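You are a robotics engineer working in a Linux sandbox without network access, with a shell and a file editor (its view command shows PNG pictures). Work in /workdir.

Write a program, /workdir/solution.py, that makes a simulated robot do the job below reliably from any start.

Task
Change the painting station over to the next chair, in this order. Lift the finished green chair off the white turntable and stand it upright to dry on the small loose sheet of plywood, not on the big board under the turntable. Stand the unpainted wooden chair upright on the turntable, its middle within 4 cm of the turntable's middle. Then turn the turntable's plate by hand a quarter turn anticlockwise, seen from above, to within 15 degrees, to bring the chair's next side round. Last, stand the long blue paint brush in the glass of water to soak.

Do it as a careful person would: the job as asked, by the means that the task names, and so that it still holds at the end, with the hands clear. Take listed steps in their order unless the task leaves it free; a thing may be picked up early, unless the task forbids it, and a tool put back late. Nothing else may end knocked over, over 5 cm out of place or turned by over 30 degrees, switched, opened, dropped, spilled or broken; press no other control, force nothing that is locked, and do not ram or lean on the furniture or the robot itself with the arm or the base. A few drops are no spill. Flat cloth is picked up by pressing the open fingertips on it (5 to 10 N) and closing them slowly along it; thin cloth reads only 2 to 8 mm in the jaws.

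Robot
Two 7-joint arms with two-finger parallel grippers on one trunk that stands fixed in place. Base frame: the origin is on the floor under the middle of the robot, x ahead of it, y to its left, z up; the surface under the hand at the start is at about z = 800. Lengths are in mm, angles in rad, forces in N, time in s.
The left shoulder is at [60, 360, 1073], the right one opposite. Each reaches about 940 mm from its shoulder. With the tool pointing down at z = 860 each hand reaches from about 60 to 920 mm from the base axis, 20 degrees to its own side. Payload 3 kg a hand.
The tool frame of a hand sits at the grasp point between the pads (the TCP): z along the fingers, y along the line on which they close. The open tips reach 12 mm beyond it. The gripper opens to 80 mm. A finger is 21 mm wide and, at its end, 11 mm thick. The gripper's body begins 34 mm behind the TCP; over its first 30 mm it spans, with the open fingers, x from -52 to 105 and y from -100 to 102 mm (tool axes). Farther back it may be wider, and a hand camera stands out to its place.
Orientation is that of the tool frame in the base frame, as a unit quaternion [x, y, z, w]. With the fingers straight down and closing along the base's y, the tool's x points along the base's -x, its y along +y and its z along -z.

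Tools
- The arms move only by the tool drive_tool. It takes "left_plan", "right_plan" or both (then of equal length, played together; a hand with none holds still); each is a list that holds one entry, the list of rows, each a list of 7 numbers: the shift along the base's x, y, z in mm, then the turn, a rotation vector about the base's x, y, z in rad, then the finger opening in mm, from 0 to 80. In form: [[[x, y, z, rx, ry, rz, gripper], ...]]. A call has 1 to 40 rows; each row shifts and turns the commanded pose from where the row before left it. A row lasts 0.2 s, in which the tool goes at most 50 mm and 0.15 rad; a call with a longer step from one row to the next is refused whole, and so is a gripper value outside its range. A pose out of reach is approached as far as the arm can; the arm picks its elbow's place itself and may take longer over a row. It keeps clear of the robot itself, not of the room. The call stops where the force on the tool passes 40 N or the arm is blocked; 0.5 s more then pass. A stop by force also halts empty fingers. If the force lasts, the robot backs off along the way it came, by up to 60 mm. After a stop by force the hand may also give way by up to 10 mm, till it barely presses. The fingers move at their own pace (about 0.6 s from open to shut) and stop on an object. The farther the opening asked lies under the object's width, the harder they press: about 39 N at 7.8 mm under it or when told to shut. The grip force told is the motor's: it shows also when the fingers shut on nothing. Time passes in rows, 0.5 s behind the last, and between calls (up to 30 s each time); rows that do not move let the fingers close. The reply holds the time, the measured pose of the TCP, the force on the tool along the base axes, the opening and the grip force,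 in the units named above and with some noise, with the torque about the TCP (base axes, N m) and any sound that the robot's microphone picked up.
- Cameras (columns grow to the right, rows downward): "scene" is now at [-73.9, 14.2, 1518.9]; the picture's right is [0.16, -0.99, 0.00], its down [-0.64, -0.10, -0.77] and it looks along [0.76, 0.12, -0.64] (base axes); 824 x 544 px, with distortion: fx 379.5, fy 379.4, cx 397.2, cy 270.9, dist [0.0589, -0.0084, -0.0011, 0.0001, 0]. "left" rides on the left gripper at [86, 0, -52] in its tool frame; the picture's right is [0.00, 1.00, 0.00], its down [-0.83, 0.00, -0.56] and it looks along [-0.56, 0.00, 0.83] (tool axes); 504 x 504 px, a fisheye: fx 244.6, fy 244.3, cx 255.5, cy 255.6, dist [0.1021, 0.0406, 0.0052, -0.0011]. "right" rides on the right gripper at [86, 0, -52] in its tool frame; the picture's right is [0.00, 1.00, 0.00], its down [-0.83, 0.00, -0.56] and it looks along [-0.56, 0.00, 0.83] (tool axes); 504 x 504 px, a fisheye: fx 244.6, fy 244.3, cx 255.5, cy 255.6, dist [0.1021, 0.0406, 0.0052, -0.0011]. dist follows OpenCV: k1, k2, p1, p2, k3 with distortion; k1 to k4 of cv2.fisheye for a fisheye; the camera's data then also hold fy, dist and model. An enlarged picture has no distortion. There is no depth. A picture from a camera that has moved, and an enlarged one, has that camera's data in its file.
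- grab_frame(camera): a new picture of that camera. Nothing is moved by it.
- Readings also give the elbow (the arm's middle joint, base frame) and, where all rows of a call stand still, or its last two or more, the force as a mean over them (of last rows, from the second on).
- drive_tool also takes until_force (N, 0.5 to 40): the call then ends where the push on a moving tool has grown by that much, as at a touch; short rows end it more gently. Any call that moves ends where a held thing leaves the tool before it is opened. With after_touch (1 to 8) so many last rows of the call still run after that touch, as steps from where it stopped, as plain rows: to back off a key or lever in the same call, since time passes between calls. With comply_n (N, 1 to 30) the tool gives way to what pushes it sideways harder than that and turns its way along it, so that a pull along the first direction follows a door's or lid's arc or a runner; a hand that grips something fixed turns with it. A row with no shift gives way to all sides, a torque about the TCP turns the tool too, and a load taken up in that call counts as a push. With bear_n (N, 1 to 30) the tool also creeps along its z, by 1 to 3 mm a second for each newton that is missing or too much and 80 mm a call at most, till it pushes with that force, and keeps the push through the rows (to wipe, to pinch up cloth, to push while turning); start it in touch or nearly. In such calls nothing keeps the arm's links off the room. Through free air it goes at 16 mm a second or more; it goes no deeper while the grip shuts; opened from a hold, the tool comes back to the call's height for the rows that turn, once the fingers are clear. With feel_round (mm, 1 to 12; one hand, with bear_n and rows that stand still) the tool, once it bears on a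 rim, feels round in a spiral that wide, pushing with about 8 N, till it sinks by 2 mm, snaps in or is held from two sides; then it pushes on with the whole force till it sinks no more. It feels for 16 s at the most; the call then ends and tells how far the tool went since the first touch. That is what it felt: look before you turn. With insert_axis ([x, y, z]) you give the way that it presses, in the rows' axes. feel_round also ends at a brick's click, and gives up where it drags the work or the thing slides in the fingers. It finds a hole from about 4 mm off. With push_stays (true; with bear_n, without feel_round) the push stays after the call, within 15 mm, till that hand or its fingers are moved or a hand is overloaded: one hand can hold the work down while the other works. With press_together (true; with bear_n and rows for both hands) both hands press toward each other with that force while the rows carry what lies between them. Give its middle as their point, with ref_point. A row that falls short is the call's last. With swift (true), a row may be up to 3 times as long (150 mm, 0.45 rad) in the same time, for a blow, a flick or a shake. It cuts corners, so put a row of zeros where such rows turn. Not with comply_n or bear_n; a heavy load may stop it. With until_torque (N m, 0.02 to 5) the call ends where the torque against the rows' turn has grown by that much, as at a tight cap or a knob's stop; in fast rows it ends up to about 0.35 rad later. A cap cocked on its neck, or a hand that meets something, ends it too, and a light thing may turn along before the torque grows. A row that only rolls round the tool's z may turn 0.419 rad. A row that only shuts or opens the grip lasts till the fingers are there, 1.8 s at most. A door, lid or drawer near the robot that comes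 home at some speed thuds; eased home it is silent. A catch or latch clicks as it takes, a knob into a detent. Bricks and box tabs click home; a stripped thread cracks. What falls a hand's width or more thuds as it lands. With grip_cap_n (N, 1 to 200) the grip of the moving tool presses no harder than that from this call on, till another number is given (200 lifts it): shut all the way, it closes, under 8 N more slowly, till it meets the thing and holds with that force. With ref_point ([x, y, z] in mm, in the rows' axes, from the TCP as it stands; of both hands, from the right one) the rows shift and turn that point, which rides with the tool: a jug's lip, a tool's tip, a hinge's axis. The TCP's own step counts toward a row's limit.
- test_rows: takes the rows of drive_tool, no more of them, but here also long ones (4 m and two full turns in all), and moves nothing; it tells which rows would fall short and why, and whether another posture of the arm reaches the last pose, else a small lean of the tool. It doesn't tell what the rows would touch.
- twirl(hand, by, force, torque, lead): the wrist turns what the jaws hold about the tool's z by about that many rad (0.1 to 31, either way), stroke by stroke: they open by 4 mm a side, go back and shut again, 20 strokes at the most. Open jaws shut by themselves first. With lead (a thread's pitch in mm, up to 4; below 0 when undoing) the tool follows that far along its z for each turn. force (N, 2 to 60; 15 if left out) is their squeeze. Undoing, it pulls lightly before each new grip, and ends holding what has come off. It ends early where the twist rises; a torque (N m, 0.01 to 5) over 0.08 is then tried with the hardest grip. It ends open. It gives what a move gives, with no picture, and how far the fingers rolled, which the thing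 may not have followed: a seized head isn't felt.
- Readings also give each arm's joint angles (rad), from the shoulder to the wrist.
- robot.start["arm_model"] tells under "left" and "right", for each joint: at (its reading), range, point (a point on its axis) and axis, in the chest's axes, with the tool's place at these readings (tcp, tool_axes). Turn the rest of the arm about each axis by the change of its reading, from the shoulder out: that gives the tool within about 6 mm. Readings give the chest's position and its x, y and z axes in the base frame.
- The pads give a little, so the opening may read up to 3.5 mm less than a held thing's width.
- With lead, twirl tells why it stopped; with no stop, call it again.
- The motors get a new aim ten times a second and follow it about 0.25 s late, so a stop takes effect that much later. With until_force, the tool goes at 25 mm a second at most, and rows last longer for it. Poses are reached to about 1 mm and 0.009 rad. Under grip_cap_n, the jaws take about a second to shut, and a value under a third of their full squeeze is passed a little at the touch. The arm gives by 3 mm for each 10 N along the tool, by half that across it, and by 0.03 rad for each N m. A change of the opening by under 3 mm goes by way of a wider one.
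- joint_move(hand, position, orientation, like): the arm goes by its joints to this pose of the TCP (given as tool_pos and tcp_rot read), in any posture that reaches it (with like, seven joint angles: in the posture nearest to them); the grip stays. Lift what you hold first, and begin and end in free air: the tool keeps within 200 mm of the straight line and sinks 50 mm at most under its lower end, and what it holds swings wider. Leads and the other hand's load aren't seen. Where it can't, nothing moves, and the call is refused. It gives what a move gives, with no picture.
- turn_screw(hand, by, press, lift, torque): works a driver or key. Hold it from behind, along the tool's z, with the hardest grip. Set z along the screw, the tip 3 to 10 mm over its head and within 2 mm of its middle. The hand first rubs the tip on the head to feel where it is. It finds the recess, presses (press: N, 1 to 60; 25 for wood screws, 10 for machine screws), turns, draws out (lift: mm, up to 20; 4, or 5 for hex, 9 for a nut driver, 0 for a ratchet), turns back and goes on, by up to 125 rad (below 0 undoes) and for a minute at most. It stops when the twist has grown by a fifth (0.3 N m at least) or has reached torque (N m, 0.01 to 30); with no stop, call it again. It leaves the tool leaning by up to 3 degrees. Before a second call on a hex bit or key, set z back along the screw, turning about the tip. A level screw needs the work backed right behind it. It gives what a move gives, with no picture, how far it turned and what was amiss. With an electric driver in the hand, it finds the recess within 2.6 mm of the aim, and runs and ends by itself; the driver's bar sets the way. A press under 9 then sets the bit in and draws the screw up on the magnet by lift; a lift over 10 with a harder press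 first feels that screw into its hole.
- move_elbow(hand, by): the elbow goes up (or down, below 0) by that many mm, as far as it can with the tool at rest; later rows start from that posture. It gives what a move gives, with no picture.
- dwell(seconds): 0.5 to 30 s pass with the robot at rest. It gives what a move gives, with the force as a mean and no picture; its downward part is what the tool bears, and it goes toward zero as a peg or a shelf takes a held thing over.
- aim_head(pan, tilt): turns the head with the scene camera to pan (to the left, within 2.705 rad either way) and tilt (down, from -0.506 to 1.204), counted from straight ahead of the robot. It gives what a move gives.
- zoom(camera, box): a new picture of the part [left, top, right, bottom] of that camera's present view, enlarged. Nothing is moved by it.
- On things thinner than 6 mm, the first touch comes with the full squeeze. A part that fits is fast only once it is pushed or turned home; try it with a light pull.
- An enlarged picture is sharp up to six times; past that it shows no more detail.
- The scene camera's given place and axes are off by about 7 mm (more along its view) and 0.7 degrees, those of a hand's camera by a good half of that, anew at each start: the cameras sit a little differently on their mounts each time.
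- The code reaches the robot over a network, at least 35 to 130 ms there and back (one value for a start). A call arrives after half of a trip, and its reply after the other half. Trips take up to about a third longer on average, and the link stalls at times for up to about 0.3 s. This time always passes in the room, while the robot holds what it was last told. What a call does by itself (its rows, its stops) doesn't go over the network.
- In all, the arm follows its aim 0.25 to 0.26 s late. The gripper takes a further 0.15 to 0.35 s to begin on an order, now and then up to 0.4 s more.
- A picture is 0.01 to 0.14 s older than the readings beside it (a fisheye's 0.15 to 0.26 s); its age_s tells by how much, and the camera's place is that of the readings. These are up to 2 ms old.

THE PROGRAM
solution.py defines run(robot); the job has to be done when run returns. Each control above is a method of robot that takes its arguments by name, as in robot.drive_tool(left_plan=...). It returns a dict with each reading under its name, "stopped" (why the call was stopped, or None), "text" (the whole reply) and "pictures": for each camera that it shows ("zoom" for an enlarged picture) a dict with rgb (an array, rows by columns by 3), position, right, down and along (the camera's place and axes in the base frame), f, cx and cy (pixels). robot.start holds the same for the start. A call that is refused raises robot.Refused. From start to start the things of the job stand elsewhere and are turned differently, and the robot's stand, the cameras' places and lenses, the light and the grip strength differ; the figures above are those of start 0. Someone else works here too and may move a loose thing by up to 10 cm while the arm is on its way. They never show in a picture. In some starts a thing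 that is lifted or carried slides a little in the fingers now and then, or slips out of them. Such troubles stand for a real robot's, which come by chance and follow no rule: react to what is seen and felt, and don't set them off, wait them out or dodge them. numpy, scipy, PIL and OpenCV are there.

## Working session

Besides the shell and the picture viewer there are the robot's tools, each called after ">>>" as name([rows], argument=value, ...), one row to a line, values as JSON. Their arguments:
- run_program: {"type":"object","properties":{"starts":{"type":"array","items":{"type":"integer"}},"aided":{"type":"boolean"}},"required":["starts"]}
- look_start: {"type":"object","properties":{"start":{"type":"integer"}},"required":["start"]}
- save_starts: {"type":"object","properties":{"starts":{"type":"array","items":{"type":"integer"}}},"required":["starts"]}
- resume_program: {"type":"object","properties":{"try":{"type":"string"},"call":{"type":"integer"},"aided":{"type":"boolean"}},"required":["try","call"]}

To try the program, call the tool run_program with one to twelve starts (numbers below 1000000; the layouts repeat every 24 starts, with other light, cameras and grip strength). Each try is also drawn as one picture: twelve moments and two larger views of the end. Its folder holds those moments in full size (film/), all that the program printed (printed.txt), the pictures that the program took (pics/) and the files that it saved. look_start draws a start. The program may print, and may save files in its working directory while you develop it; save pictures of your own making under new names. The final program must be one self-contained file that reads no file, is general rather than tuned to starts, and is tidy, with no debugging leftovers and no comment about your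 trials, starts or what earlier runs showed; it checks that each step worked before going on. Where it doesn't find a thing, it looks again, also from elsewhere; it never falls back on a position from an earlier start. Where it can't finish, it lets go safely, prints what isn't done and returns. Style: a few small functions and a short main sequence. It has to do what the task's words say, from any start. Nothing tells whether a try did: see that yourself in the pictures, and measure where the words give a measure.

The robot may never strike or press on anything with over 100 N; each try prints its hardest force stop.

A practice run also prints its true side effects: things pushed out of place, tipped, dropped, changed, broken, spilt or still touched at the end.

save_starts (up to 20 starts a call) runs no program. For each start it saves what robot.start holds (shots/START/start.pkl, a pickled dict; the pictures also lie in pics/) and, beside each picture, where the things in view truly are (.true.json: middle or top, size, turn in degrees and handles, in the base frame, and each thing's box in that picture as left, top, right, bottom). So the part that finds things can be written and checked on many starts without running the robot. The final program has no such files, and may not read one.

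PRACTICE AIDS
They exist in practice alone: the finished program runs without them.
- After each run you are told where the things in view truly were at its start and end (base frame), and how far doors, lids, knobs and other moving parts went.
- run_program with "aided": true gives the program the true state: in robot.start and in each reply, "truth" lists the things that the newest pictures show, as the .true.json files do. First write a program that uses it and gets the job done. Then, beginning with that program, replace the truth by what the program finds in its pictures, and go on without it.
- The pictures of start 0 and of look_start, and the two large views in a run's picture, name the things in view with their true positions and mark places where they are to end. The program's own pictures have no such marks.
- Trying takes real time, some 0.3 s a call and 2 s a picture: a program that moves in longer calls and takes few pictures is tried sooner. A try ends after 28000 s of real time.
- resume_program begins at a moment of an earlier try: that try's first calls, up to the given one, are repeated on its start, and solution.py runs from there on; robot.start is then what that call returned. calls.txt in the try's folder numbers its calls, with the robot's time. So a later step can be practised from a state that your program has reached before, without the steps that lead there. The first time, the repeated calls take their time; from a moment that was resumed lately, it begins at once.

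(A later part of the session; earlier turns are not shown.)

View /workdir/dev/m0.png

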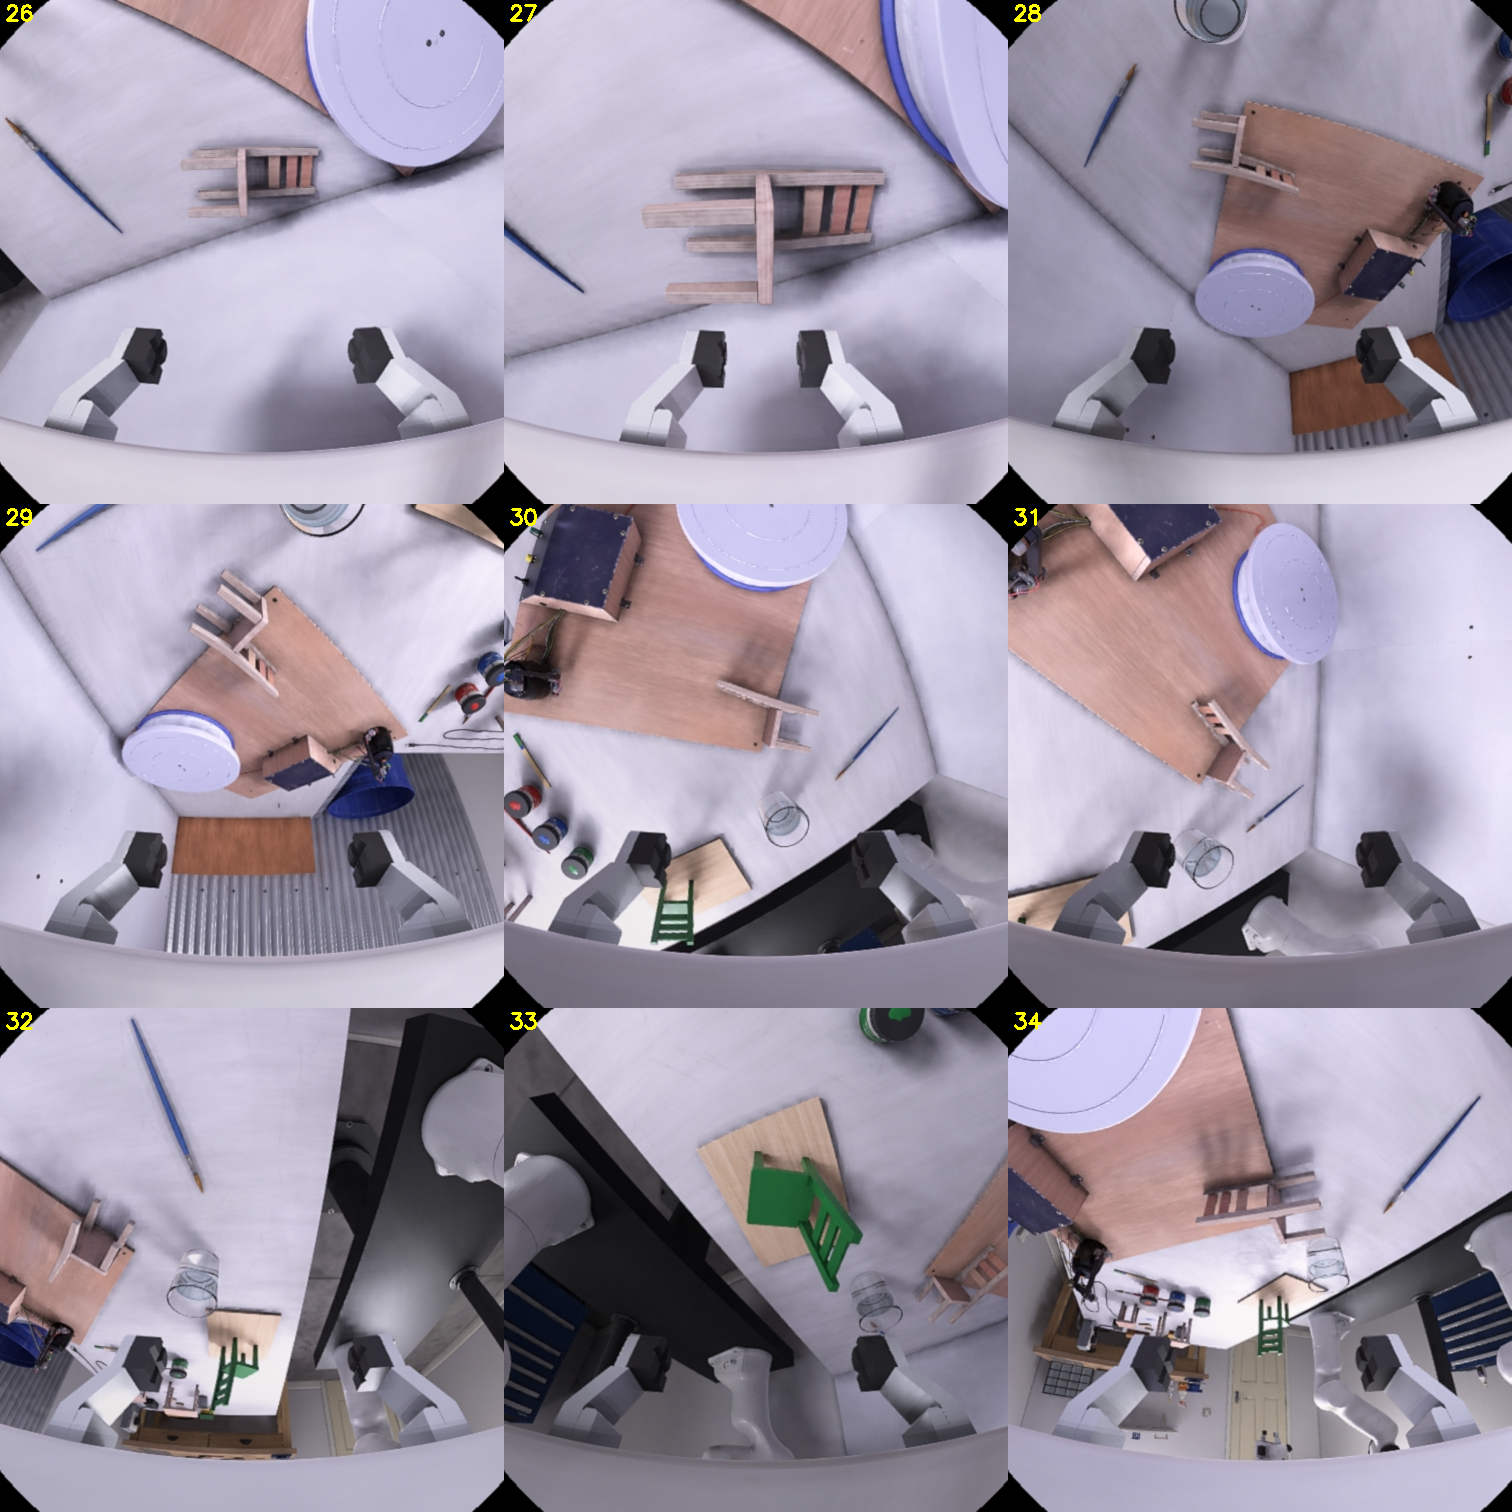

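```bash
cd /workdir; ls; wc -l src/*.py; cat src/a_geom.py src/b_arm.py src/c_things.py
```

```text
__pycache__
dev
pics
runs
shots
solution.py
src
src_v1
src_v2
src_v3
start0
  111 src/a_geom.py
  142 src/b_arm.py
  202 src/c_things.py
  201 src/d_vision.py
   44 src/e_find.py
   94 src/f_station.py
  168 src/g_eyes.py
  277 src/h_hand.py
   78 src/m_main.py
 1317 total
"""Changes the painting station over to the next chair. Lengths in mm, poses as 4x4 matrices."""
import copy
import itertools
from collections import namedtuple
from contextlib import suppress

import cv2
import numpy as np
from scipy.spatial import ConvexHull
from scipy.spatial.distance import cdist
from scipy.spatial.transform import Rotation

X, Y, Z = np.eye(3)
CROSS = np.cross(np.eye(3), np.eye(3)[:, None]).reshape(3, 9)
TABLE_Z, SHEET_Z, BOARD_Z, PLATE_Z = 800.0, 809.0, 812.0, 880.0
PLATE_RADIUS, GLASS_RADIUS, GLASS_HEIGHT = 140.0, 39.0, 92.0
HIGH = PLATE_Z + 185  # above everything on the table


class Failed(Exception):
    """A step could not be done."""


# ---------------------------------------------------------------- geometry

def unit(v):
    return v / (np.linalg.norm(v, axis=-1, keepdims=True) + 1e-12)


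def pose(position=(0, 0, 0), turn=(0, 0, 0)):
    """Pose (or poses) from a position and a rotation vector."""
    position, turn = np.broadcast_arrays(np.array(position, float), np.array(turn, float))
    angle = np.linalg.norm(turn, axis=-1)[..., None, None] + 1e-12
    K = (turn @ CROSS).reshape(turn.shape + (3,)) / angle
    T = np.zeros(position.shape[:-1] + (4, 4))
    T[..., :3, :3], T[..., :3, 3], T[..., 3, 3] = np.eye(3) + np.sin(angle) * K + (1 - np.cos(angle)) * K @ K, position, 1
    return T


def spin(axis, degrees):
    return pose(turn=np.multiply.outer(np.radians(degrees), axis))


def frame(position, y, z):
    """Pose with the given z axis and, as nearly as may be, the given y axis."""
    x = unit(np.cross(y, z))
    return np.vstack([np.column_stack([x, np.cross(unit(z), x), unit(z), position]), [0, 0, 0, 1]])


def moved(T, points):
    return points @ np.swapaxes(T[..., :3, :3], -1, -2) + T[..., None, :3, 3]


def apart(A, B, points):
    """How far the points lie apart, at most, between two poses."""
    return np.linalg.norm(moved(A, points) - moved(B, points), axis=-1).max(-1)


def rotation_vector(R):
    sines = R.reshape(R.shape[:-2] + (9,)) @ CROSS.T / 2
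    cosine = (np.trace(R, axis1=-2, axis2=-1) - 1) / 2
    if cosine.min() < -0.9999:
        return Rotation.from_matrix(R).as_rotvec()
    return unit(sines) * np.arctan2(np.linalg.norm(sines, axis=-1), cosine)[..., None]


def turn_between(A, B):
    """Rotation vector, in base axes, that takes A's orientation to B's."""
    return rotation_vector(B[..., :3, :3] @ np.swapaxes(A[..., :3, :3], -1, -2))


def heading(T):
    """Degrees by which a pose is turned about the vertical."""
    return np.degrees(np.arctan2(T[1, 0], T[0, 0]))


def line(A, B, step=20.0, step_turn=0.08):
    """Evenly spaced poses from A (left out) to B; for rows of poses, equally many in each row."""
    A, B = np.broadcast_arrays(A, B)
    shift, turn = (B - A)[..., None, :3, 3], turn_between(A, B)[..., None, :]
    count = int(max(np.linalg.norm(shift, axis=-1).max() / step, np.linalg.norm(turn, axis=-1).max() / step_turn)) + 1
    share = np.arange(1, count + 1)[:, None] / count
    return pose(A[..., None, :3, 3] + share * shift, share * turn) @ pose(turn=turn_between(np.eye(4), A)[..., None, :])


def hoisted(T, points, level):
    """The poses raised, where need be, till none of their points is under the level."""
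    return pose(np.maximum(0, level - moved(T, points)[..., 2].min(-1))[..., None] * Z) @ T


def cheapest(costs, surcharge, rivals=5):
    """Index and sum of the least cost plus surcharge(index), among the first few that have a finite one."""
    totals = {}
    for i in np.argsort(costs):
        if len(totals) >= rivals or costs[i] >= min(totals.values(), default=np.inf):
            break
        total = costs[i] + surcharge(i)
        if np.isfinite(total):
            totals[i] = total
    return min(totals.items(), key=lambda item: item[1], default=(None, np.inf))


def grid(*axes):
    return np.stack(np.meshgrid(*axes, indexing='ij'), -1).reshape(-1, len(axes))


def box_skin(low, high, step):
    """Points on the surface of a box."""
    points = grid(*[np.linspace(a, b, int(abs(b - a) / step) + 2) for a, b in zip(low, high)])
    return points[(np.isclose(points, low) | np.isclose(points, high)).any(1)]


# ---------------------------------------------------------------- the arm

PALM = np.vstack([box_skin((-34, -102, -100), (34, 102, -34), 17), box_skin((-52, -25, -100), (-34, 25, -34), 25),
                  box_skin((50, -22, -85), (105, 22, -34), 18)])


def fingers(opening):
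    """Points on both fingers, in the tool frame."""
    one = np.vstack([box_skin((-10.5, 0, -8), (10.5, 11, 12), 11), box_skin((-10.5, 4, -34), (10.5, 24, -20), 14)])
    one = one + Y * opening / 2
    return np.vstack([one, one * (1, -1, 1)])


HAND = np.vstack([PALM, fingers(80)])


class Arm:
    """Kinematics of one arm and its moves; the robot's last reply is kept in `state`."""

    def __init__(self, robot, side):
        model = robot.start['arm_model'][side]
        chest = np.array(robot.start['chest position'])
        self.robot, self.side, self.state, self.opening = robot, side, robot.start, 80.0
        self.home, self.axes = np.array(model['at']), unit(np.array(model['axis']))
        self.points = model['point'] + chest
        self.low, self.high = np.array(model['range']).T + [[0.06], [-0.06]]
        self.low[3] = 0.52
        self.tool_home = frame(model['tcp'] + chest, *np.array(model['tool_axes'])[1:])
        self.shoulder, self.wall = self.points[0], None

    def read(self, name):
        return np.array(self.state[f'{self.side}_{name}'])

    @property
    def tool(self):
        return pose(self.read('tool_pos'), Rotation.from_quat(self.read('tcp_rot')).as_rotvec())

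    @property
    def joints(self):
        return self.read('joint angles')

    def forward(self, q):
        """Tool poses, joint places and joint axes for rows of joint angles."""
        links = pose(self.points, (q - self.home)[..., None] * self.axes) @ pose(-self.points)
        for j in range(1, 7):
            links[:, j] = links[:, j - 1] @ links[:, j]
        return links[:, 6] @ self.tool_home, moved(links, self.points[:, None])[:, :, 0], (links[..., :3, :3] @ self.axes[..., None])[..., 0]

    def solve(self, targets, q, rounds=6, relax=0.0):
        """Joint angles near q that reach the targets, and which do; relax draws them off the limits and the wall."""
        for _ in range(rounds):
            tool, places, axes = self.forward(q)
            error = np.hstack([(targets[:, :3, 3] - tool[:, :3, 3]) / 300, turn_between(tool, targets)])
            J = np.concatenate([np.cross(axes, tool[:, None, :3, 3] - places) / 300, axes], 2).transpose(0, 2, 1)
            wish = relax * (np.clip(q, self.low + 0.5, self.high - 0.5) - q - q * (0, 0, 0.4, 0, 0.1, 0, 0))
            if relax and self.wall is not None:
                crowded = np.clip(1.8 - (places[:, 3:4] - self.wall[:3, 3]) @ self.wall[:3, 1] / 100, 0, 1)
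                wish[:, :3] += relax * crowded * (np.cross(axes[:, :3], places[:, 3:4] - places[:, :3]) @ self.wall[:3, 1]) / 200
            damping = (1e-4 + 0.05 * (error ** 2).sum(1))[:, None, None] * np.eye(6)
            step = wish + (J.mT @ np.linalg.solve(J @ J.mT + damping, error[..., None] - J @ wish[..., None]))[..., 0]
            q = np.clip(q + step / np.maximum(1, np.abs(step).max(1, keepdims=True) / 0.5), self.low, self.high)
        return q, np.linalg.norm(error, axis=1) < 0.006

    def strain(self, q):
        """How awkward the postures are."""
        tight = np.maximum(0, 1 - np.minimum(q - self.low, self.high - q) / 0.4)
        return (tight ** 2).sum(-1) + 0.15 * q[..., 2] ** 2 + 0.08 * q[..., 4] ** 2

    def postures(self, targets):
        """For each target the easiest posture, and its strain (inf where out of reach)."""
        seeds = np.tile(self.home, (3 * len(targets), 1))
        seeds[:, 6] = np.tile(self.low[6] + np.array([0.15, 0.5, 0.85]) * (self.high[6] - self.low[6]), len(targets))
        goals = np.repeat(targets, 3, 0)
        q, reached = self.solve(goals, self.solve(goals, seeds, 24, 0.4)[0])
        strain = np.where(reached, self.strain(q), np.inf).reshape(-1, 3)
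        return q.reshape(-1, 3, 7)[np.arange(len(targets)), strain.argmin(1)], strain.min(1)

    def follow(self, q, stops):
        """Joint angles along straight moves from postures q through rows of stops, and each way's effort (or inf)."""
        paths = np.concatenate([line(a, b, 35, 0.14) for a, b in zip(stops, stops[1:])], 1)
        tracks = np.tile(np.broadcast_to(q, (len(paths), 7))[:, None], (1, paths.shape[1] + 1, 1))
        able = np.ones(len(paths), bool)
        for k in range(paths.shape[1]):
            if able.any():
                tracks[able, k + 1], reached = self.solve(paths[able, k], tracks[able, k], 4)
                able[able] = reached
        steps = np.linalg.norm(np.diff(tracks, axis=1), axis=2)
        return tracks, np.where(able & (steps.max(1) < 0.7), self.strain(tracks).max(1) + 0.15 * steps.sum(1), np.inf)

    def balls(self, q):
        """Centres and radii of balls that cover the arm from the upper arm to the flange."""
        tool, places, axes = self.forward(q)
        elbow, wrist, last, along = places[:, 3], places[:, 5], places[:, 6], tool[:, :3, 2]
        centres = [places[:, 2], elbow + 30 * axes[:, 3], elbow - 30 * axes[:, 3], wrist + 35 * axes[:, 5],
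                   wrist - 35 * axes[:, 5]] + [elbow + s * (wrist - elbow) for s in (0.25, 0.5, 0.75)]
        centres += [tool[:, :3, 3] - back * along for back in (130, 170, 210, 240)]
        return np.stack(centres, 1), np.array([65, 65, 65, 58, 58, 78, 78, 78, 52, 52, 52, 50])

    def call(self, name, **arguments):
        try:
            self.state = getattr(self.robot, name)(**arguments)
        except self.robot.Refused as refusal:
            raise Failed(f'a move was refused: {refusal}') from None
        return self.state['stopped']

    def drive(self, path, **options):
        """Leads the tool through the poses; returns why it was stopped, or None."""
        for first in range(0, len(path), 40):
            poses = np.concatenate([[self.tool], path[first:first + 40]])
            rows = np.c_[np.diff(poses[:, :3, 3], axis=0), turn_between(poses[:-1], poses[1:]),
                         np.full(len(poses) - 1, self.opening)]
            if self.call('drive_tool', **{f'{self.side}_plan': [rows.tolist()]}, **options):
                return self.state['stopped']
        return None

    def go(self, target, step=20.0, **options):
        return self.drive(line(self.tool, target, step), **options)

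    def reach(self, target, step=20.0, **options):
        """Like go, but the tool has to get there."""
        if self.go(target, step, **options):
            raise Failed(f"the hand was stopped: {self.state['stopped']}")
        if apart(self.tool, target, HAND) > 8:
            raise Failed('the arm fell short of a pose')

    def grip(self, opening, **options):
        """Moves the fingers and returns the opening that they reach."""
        self.opening = float(opening)
        self.call('drive_tool', **{f'{self.side}_plan': [[[0.0] * 6 + [self.opening]] * 6]}, **options)
        return float(self.read('width'))

    def swing(self, goal):
        """Goes to a posture along the straight way of the joints."""
        start = self.joints
        hops = int(np.abs(goal - start).max() / 0.9) + 1
        for q in np.linspace(start, goal, hops + 1)[1:]:
            tool = self.forward(q[None])[0][0]
            if self.call('joint_move', hand=self.side, position=tool[:3, 3].tolist(), like=q.tolist(),
                         orientation=Rotation.from_matrix(tool[:3, :3]).as_quat().tolist()):
                raise Failed(f"the arm was stopped on its way: {self.state['stopped']}")


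# ---------------------------------------------------------------- shapes of the things

# The tool's pose on a thing, the opening to come with, the width that the jaws should read, and a cost.
Grasp = namedtuple('Grasp', 'tool opening width cost')


def box(low, high):
    return grid(*zip(low, high))


def ring(radius, z, count=36):
    angles = np.arange(count) * 2 * np.pi / count
    return np.c_[radius * np.cos(angles), radius * np.sin(angles), np.full(count, z)]


def slab(x0, x1, *levels):
    """Corners of a part from x0 to x1 wide, given by levels (z, least y, greatest y)."""
    return np.array([(x, y, z) for x in (x0, x1) for z, *ys in levels for y in ys], float)


def creases(corners, step):
    """Points along the sharp edges of a convex part, each with the edge's direction."""
    hull, points = ConvexHull(corners), []
    for i, j in zip(np.repeat(range(len(hull.simplices)), 3), hull.neighbors.ravel()):
        if i < j and hull.equations[i, :3] @ hull.equations[j, :3] < 0.8:
            a, b = corners[np.intersect1d(hull.simplices[i], hull.simplices[j])]
            count = int(np.linalg.norm(b - a) / step) + 1
            points += [(a + (b - a) * (k + 0.5) / count, unit(b - a)) for k in range(count)]
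    return np.array(points)


class Thing:
    """A shape of convex parts, with its pose once it has been seen.

    probes: (points, the cue that they should show, weight); heart: (point, cue) that is sure to show;
    steps: mm and degrees between the poses that a search tries; rests: the ways in which it may lie;
    sure: the score from which a sighting is believed; outlined: whether its outline is fitted too.
    """

    def __init__(self, name, parts, probes=(), heart=None, steps=(4, 360), sure=0.5, outlined=True,
                 grasps=(), rests=(), bars=()):
        self.name, self.probes, self.heart, self.steps, self.sure = name, probes, heart, steps, sure
        self.outlined, self.grasps, self.rests, self.bars, self.pose = outlined, list(grasps), rests, np.array(bars), None
        self.missed_at = self.hold = None
        self.corners = np.vstack(parts)
        self.edges = np.vstack([creases(part, np.ptp(self.corners, axis=0).sum() / 70) for part in parts])
        self.faces = [np.unique(ConvexHull(part).equations.round(4), axis=0) for part in parts]

    def shift(self, A, B):
        """How far the thing's corners lie apart between two poses; a round thing's turn doesn't count."""
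        return apart(A, B, self.corners if self.steps[1] < 360 else np.zeros((1, 3)))

    def distance(self, points):
        """How far the points lie outside the thing."""
        local = self.pose[:3, :3].T @ (points.reshape(-1, 3) - self.pose[:3, 3]).T
        gaps = np.maximum(self.corners.min(0)[:, None] - local, local - self.corners.max(0)[:, None]).max(0)
        near = gaps < 110
        gaps[near] = np.min([(faces[:, :3] @ local[:, near] + faces[:, 3:]).max(0) for faces in self.faces], axis=0)
        return gaps.reshape(points.shape[:-1])

    def covers(self, eye, points):
        """Which rays from the eye through the points meet the thing; all in its own frame."""
        met = np.zeros(len(points), bool)
        for faces in self.faces:
            slope = (points - eye) @ faces[:, :3].T
            reach = -(faces[:, :3] @ eye + faces[:, 3]) / np.where(slope == 0, 1e-9, slope)
            met |= np.where(slope < 0, reach, 0).max(1) < np.where(slope >= 0, reach, np.inf).min(1)
        return met


def mirrored(parts, axis=X):
    return parts + [part * (1 - 2 * axis) for part in parts]


def back_y(z):
    """Middle of a chair's leaning back at a height."""
    return -25.7 - 0.158 * (z - 70)


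def make_chair(name, cue):
    """A chair that faces along its y, with its origin on the floor."""
    parts = [box((-34, -28, 60.5), (34, 43, 69.5))]
    parts += mirrored([box((24, 31.5, 0), (33.5, 41.5, 60.5)), slab(24, 33.3, (0, -29, -20), (69.5, -31.2, -20.2)),
                       slab(24, 33, (69.5, -31.2, -20.2), (167, -45.2, -37))])
    rails = (105.5, 130.5, 153)
    parts += [slab(-24, 24, *[(h, back_y(h) - 2, back_y(h) + 2) for h in (z - 7, z + 7)]) for z in rails]
    legs = grid((-28.5, 28.5), (-25, 36.5), (12, 30, 48))
    back = np.vstack([grid((-28.5, 28.5), [0], (85, 105, 125, 145, 162)), grid((-12, 12), [0], rails)])
    back += np.outer(back_y(back[:, 2]), Y)
    air = np.array([(x, back_y(z), z) for x, z in [(0, 85), (-10, 85), (10, 85), (0, 180), (-20, 184), (20, 184)]])
    air = np.vstack([air, grid((-54, 54), [-34], (110, 150)), grid((-20, 20), (-8, -62), (135, 160))])
    probes = [(legs, cue, 0.3), (back, cue, 0.5), (grid((-22, 0, 22), (-10, 30), [68]), cue, 0.2), (air, cue, -0.5)]
    rests = [spin(Y, 90), spin(Y, -90), spin(X, 96), spin(X, -129), spin(X, -90)]
    rests += [spin(axis, tilt) for tilt in (18, 36, 54, 72) for axis in (X, -X, Y, -Y)]
    bars = [[(28.5, back_y(z), z) for z in zs] for zs in ((72, 120), (120, 167))] + [[(34, -28, 65), (34, 43, 65)]]
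    bars = mirrored([np.array(bar) for bar in bars + [[(28.5, y, 0), (28.5, y, 58)] for y in (-25, 36.5)]])
    bars += [[(-24, y, z), (24, y, z)] for y, z in [(43, 65), (-28, 65)] + [(back_y(z), z) for z in rails]]
    return Thing(name, parts, probes, (np.array([0, 8, 67]), cue.replace('wood', 'warm')), (6, 10), 0.66,
                 grasps=chair_grasps(), rests=rests, bars=bars)


def chair_grasps():
    """Grasps on one post, across both posts, across the seat, on its edge and on a leg; most suit only a fallen chair."""
    up, front, grasps = unit(Z - 0.158 * Y), unit(Y + 0.158 * Z), []
    for lean, side in itertools.product(range(0, 136, 15), (-1, 1)):
        c, s = np.cos(np.radians(lean)), side * np.sin(np.radians(lean))
        for z, cost in [(145 - 18 * s * s, 0.0), (153, 0.9) if lean < 70 else (100, 0.3)]:
            grasps.append((frame((side * 28, back_y(z), z), front, -c * up - s * X), 44, 8, cost))
            grasps.append((frame((0, back_y(z), z) - 2 * s * front, X, -c * up - s * front), 80, 67, cost + 0.5))
        if 75 <= lean <= 90:
            grasps.append((frame((0, back_y(141), 141) + 3 * s * front, X, -c * up - s * front), 80, 67, 1.6))
        if lean >= 30:
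            grasps.append((frame((0, 31 if side > 0 else -20, 63), X, -c * Z - s * Y), 80, 67, 1.0))
        if lean >= 45:
            grasps.append((frame((side * 27, 5, 65), Z, -c * Y - s * X), 36, 9, 1.0))
        if 60 <= lean <= 120:
            grasps.append((frame((0, 36 if side > 0 else -21, 65), Z, -c * X - s * Y), 30, 9, 1.2))
        if lean >= 45 and lean % 30:
            for one, y in ((-1, -25), (1, 36.5)):
                grasps.append((frame((side * 28.5, y, 28), Y, c * Z - s * X), 36, 10, 1.6))
                grasps.append((frame((one * 28.5, 36.5 if side > 0 else -25, 28), X, c * Z - s * Y), 36, 10, 1.6))
    return [Grasp(tool @ spin(Z, roll), *rest) for tool, *rest in grasps for roll in (0, 180)]


def make_brush():
    """A brush along its x, bristles at the positive end."""
    def rod(*stations):
        return np.vstack([ring(radius, x, 6)[:, [2, 0, 1]] for x, radius in stations])

    def on_axis(*xs):
        return grid(xs, [0], [0])

    handle = np.linspace(-106, 51, 14)
    probes = [(on_axis(*handle), 'blue', 0.6), (grid(handle[::2], (-13, 13), [0]), 'blue', -0.5),
              (on_axis(-114, -120, -132, 59, 65, 75), 'blue', -0.3), (on_axis(92, 98, 104), 'warm', 0.4),
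              (grid((90, 102), (-13, 13), [0]), 'warm', -0.12), (on_axis(62, 72, 82), 'warm', -0.12)]
    grasps = [Grasp(pose((x, 0, -3)) @ spin(Y, pitch) @ frame((-10.5 * np.sign(pitch), 0, 12), Y * flip, -Z), 34, 6, cost + abs(pitch) / 30)
              for x, cost in ((-37, 0.0), (-52, 0.9), (-76, 1.8), (-20, 0.2), (5, 0.4), (35, 0.6), (60, 0.9), (80, 1.3))
              for pitch in (0, -15, 15, -30, 30) for flip in (1, -1)]
    return Thing('brush', [rod((-111, 1.3), (-66, 2.4), (28, 4.1), (94, 2.8), (112.5, 0.8))], probes,
                 (np.zeros(3), 'blue'), (3, 3), 0.7, False, grasps)


def make_sheet():
    def border(margin):
        a, b = 112.5 + margin, 82 + margin
        return np.vstack([grid(np.linspace(-100, 100, 6), (-b, b), [9]), grid((-a, a), np.linspace(-70, 70, 5), [9])])

    probes = [(border(-9), 'warm', 0.7), (grid((-60, 0, 60), (-35, 35), [9]), 'warm', 0.3), (border(14), 'warm', -1.3)]
    return Thing('plywood sheet', [box((-112.5, -82, 0), (112.5, 82, 9))], probes, (9 * Z, 'warm'), (10, 6), 0.62)


def make_glass():
    probes = [(ring(GLASS_RADIUS - 0.7, GLASS_HEIGHT - 1), 'thin line', 0.9), (ring(48, GLASS_HEIGHT, 18), 'thin line', -0.4),
              (ring(29, GLASS_HEIGHT, 12), 'thin line', -0.2), (ring(24, 66, 10), 'water', 0.5), (ring(62, 66, 14), 'water', -0.5)]
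    return Thing('glass', [np.vstack([ring(36, 0, 12), ring(GLASS_RADIUS + 2, GLASS_HEIGHT, 12)])], probes,
                 steps=(3, 360), sure=0.63, outlined=False)


def make_turntable():
    probes = [(ring(120, 16), 'blue', 0.8), (ring(70, 80, 12), 'blue', -1.5), (ring(PLATE_RADIUS - 12, 80, 24), 'pale', 0.4),
              (ring(PLATE_RADIUS + 12, 80, 24), 'warm', 0.4), (ring(PLATE_RADIUS, 74), 'edge', 0.6),
              (ring(PLATE_RADIUS - 25, 80, 24), 'edge', -0.4)]
    return Thing('turntable', [np.vstack([ring(PLATE_RADIUS, 78), ring(PLATE_RADIUS, 64)])], probes, steps=(5, 360), sure=0.68)


def make_wall():
    """The wall on the right, which runs along its x; its y points into the room."""
    along = np.linspace(150, 800, 40)
    return Thing('wall', [box((-2000, -500, -900), (3000, 0, 2000))],
                 [(grid(along, [0], [0]), 'crease', 1.0), (grid(along, [45], [0]), 'crease', -0.3)])


def make_fittings():
    """The big board, and the control box, teach arm, pots and model table; from the turntable, in the wall's axes."""
    def block(x, y, turn, length, width, height):
        return moved(pose((x, y, 0)) @ spin(Z, turn), box((-length / 2, -width / 2, -50), (length / 2, width / 2, height)))

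    others = [block(62, 298, -46, 150, 140, 78), block(-42, 457, 0, 110, 110, 150), block(-274, 636, 0, 215, 55, 52),
              block(-313, 866, 0, 135, 135, 101), block(-150, 900, 0, 500, 400, 45)]
    return Thing('board', [block(-11, 181, -46, 540, 482, BOARD_Z - TABLE_Z)]), Thing('other things', others)


def make_pads():
    """The black pads of the open fingers, in the tool frame."""
    inside = grid((-5, 5), (-45, 45), (0, 6))
    outside = np.vstack([grid([0], (-34, 34, -56, 56), [4]), grid([12], (-46, 46), [14]), grid([-12], (-44, 44), [-6])])
    return Thing('finger pads', mirrored([box((-9, 40.3, -4.1), (9, 49, 10))], Y),
                 [(inside, 'black', 1), (outside, 'black', -0.7)])


def make_hand(opening):
    """What the hand hides from its own camera."""
    finger = [box((-12, -2, -10), (12, 14, 14)), slab(-13, 13, (-36, 0, 34), (-8, -2, 17))]
    return Thing('hand', mirrored([part + Y * opening / 2 for part in finger], Y) + [box((-60, -140, -110), (36, 140, -35))])



# The brush's poses when it leans on the rim of the glass, in the glass's frame.
SOAKING = np.concatenate([spin(Z, np.arange(0, 360, 4)) @ pose((foot, 0, 9)) @ spin(Y, slope) @ pose(-112.5 * X)
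                          for foot, slope in ((33, 50), (31, 53), (26, 56), (18, 60), (8, 65))])
```

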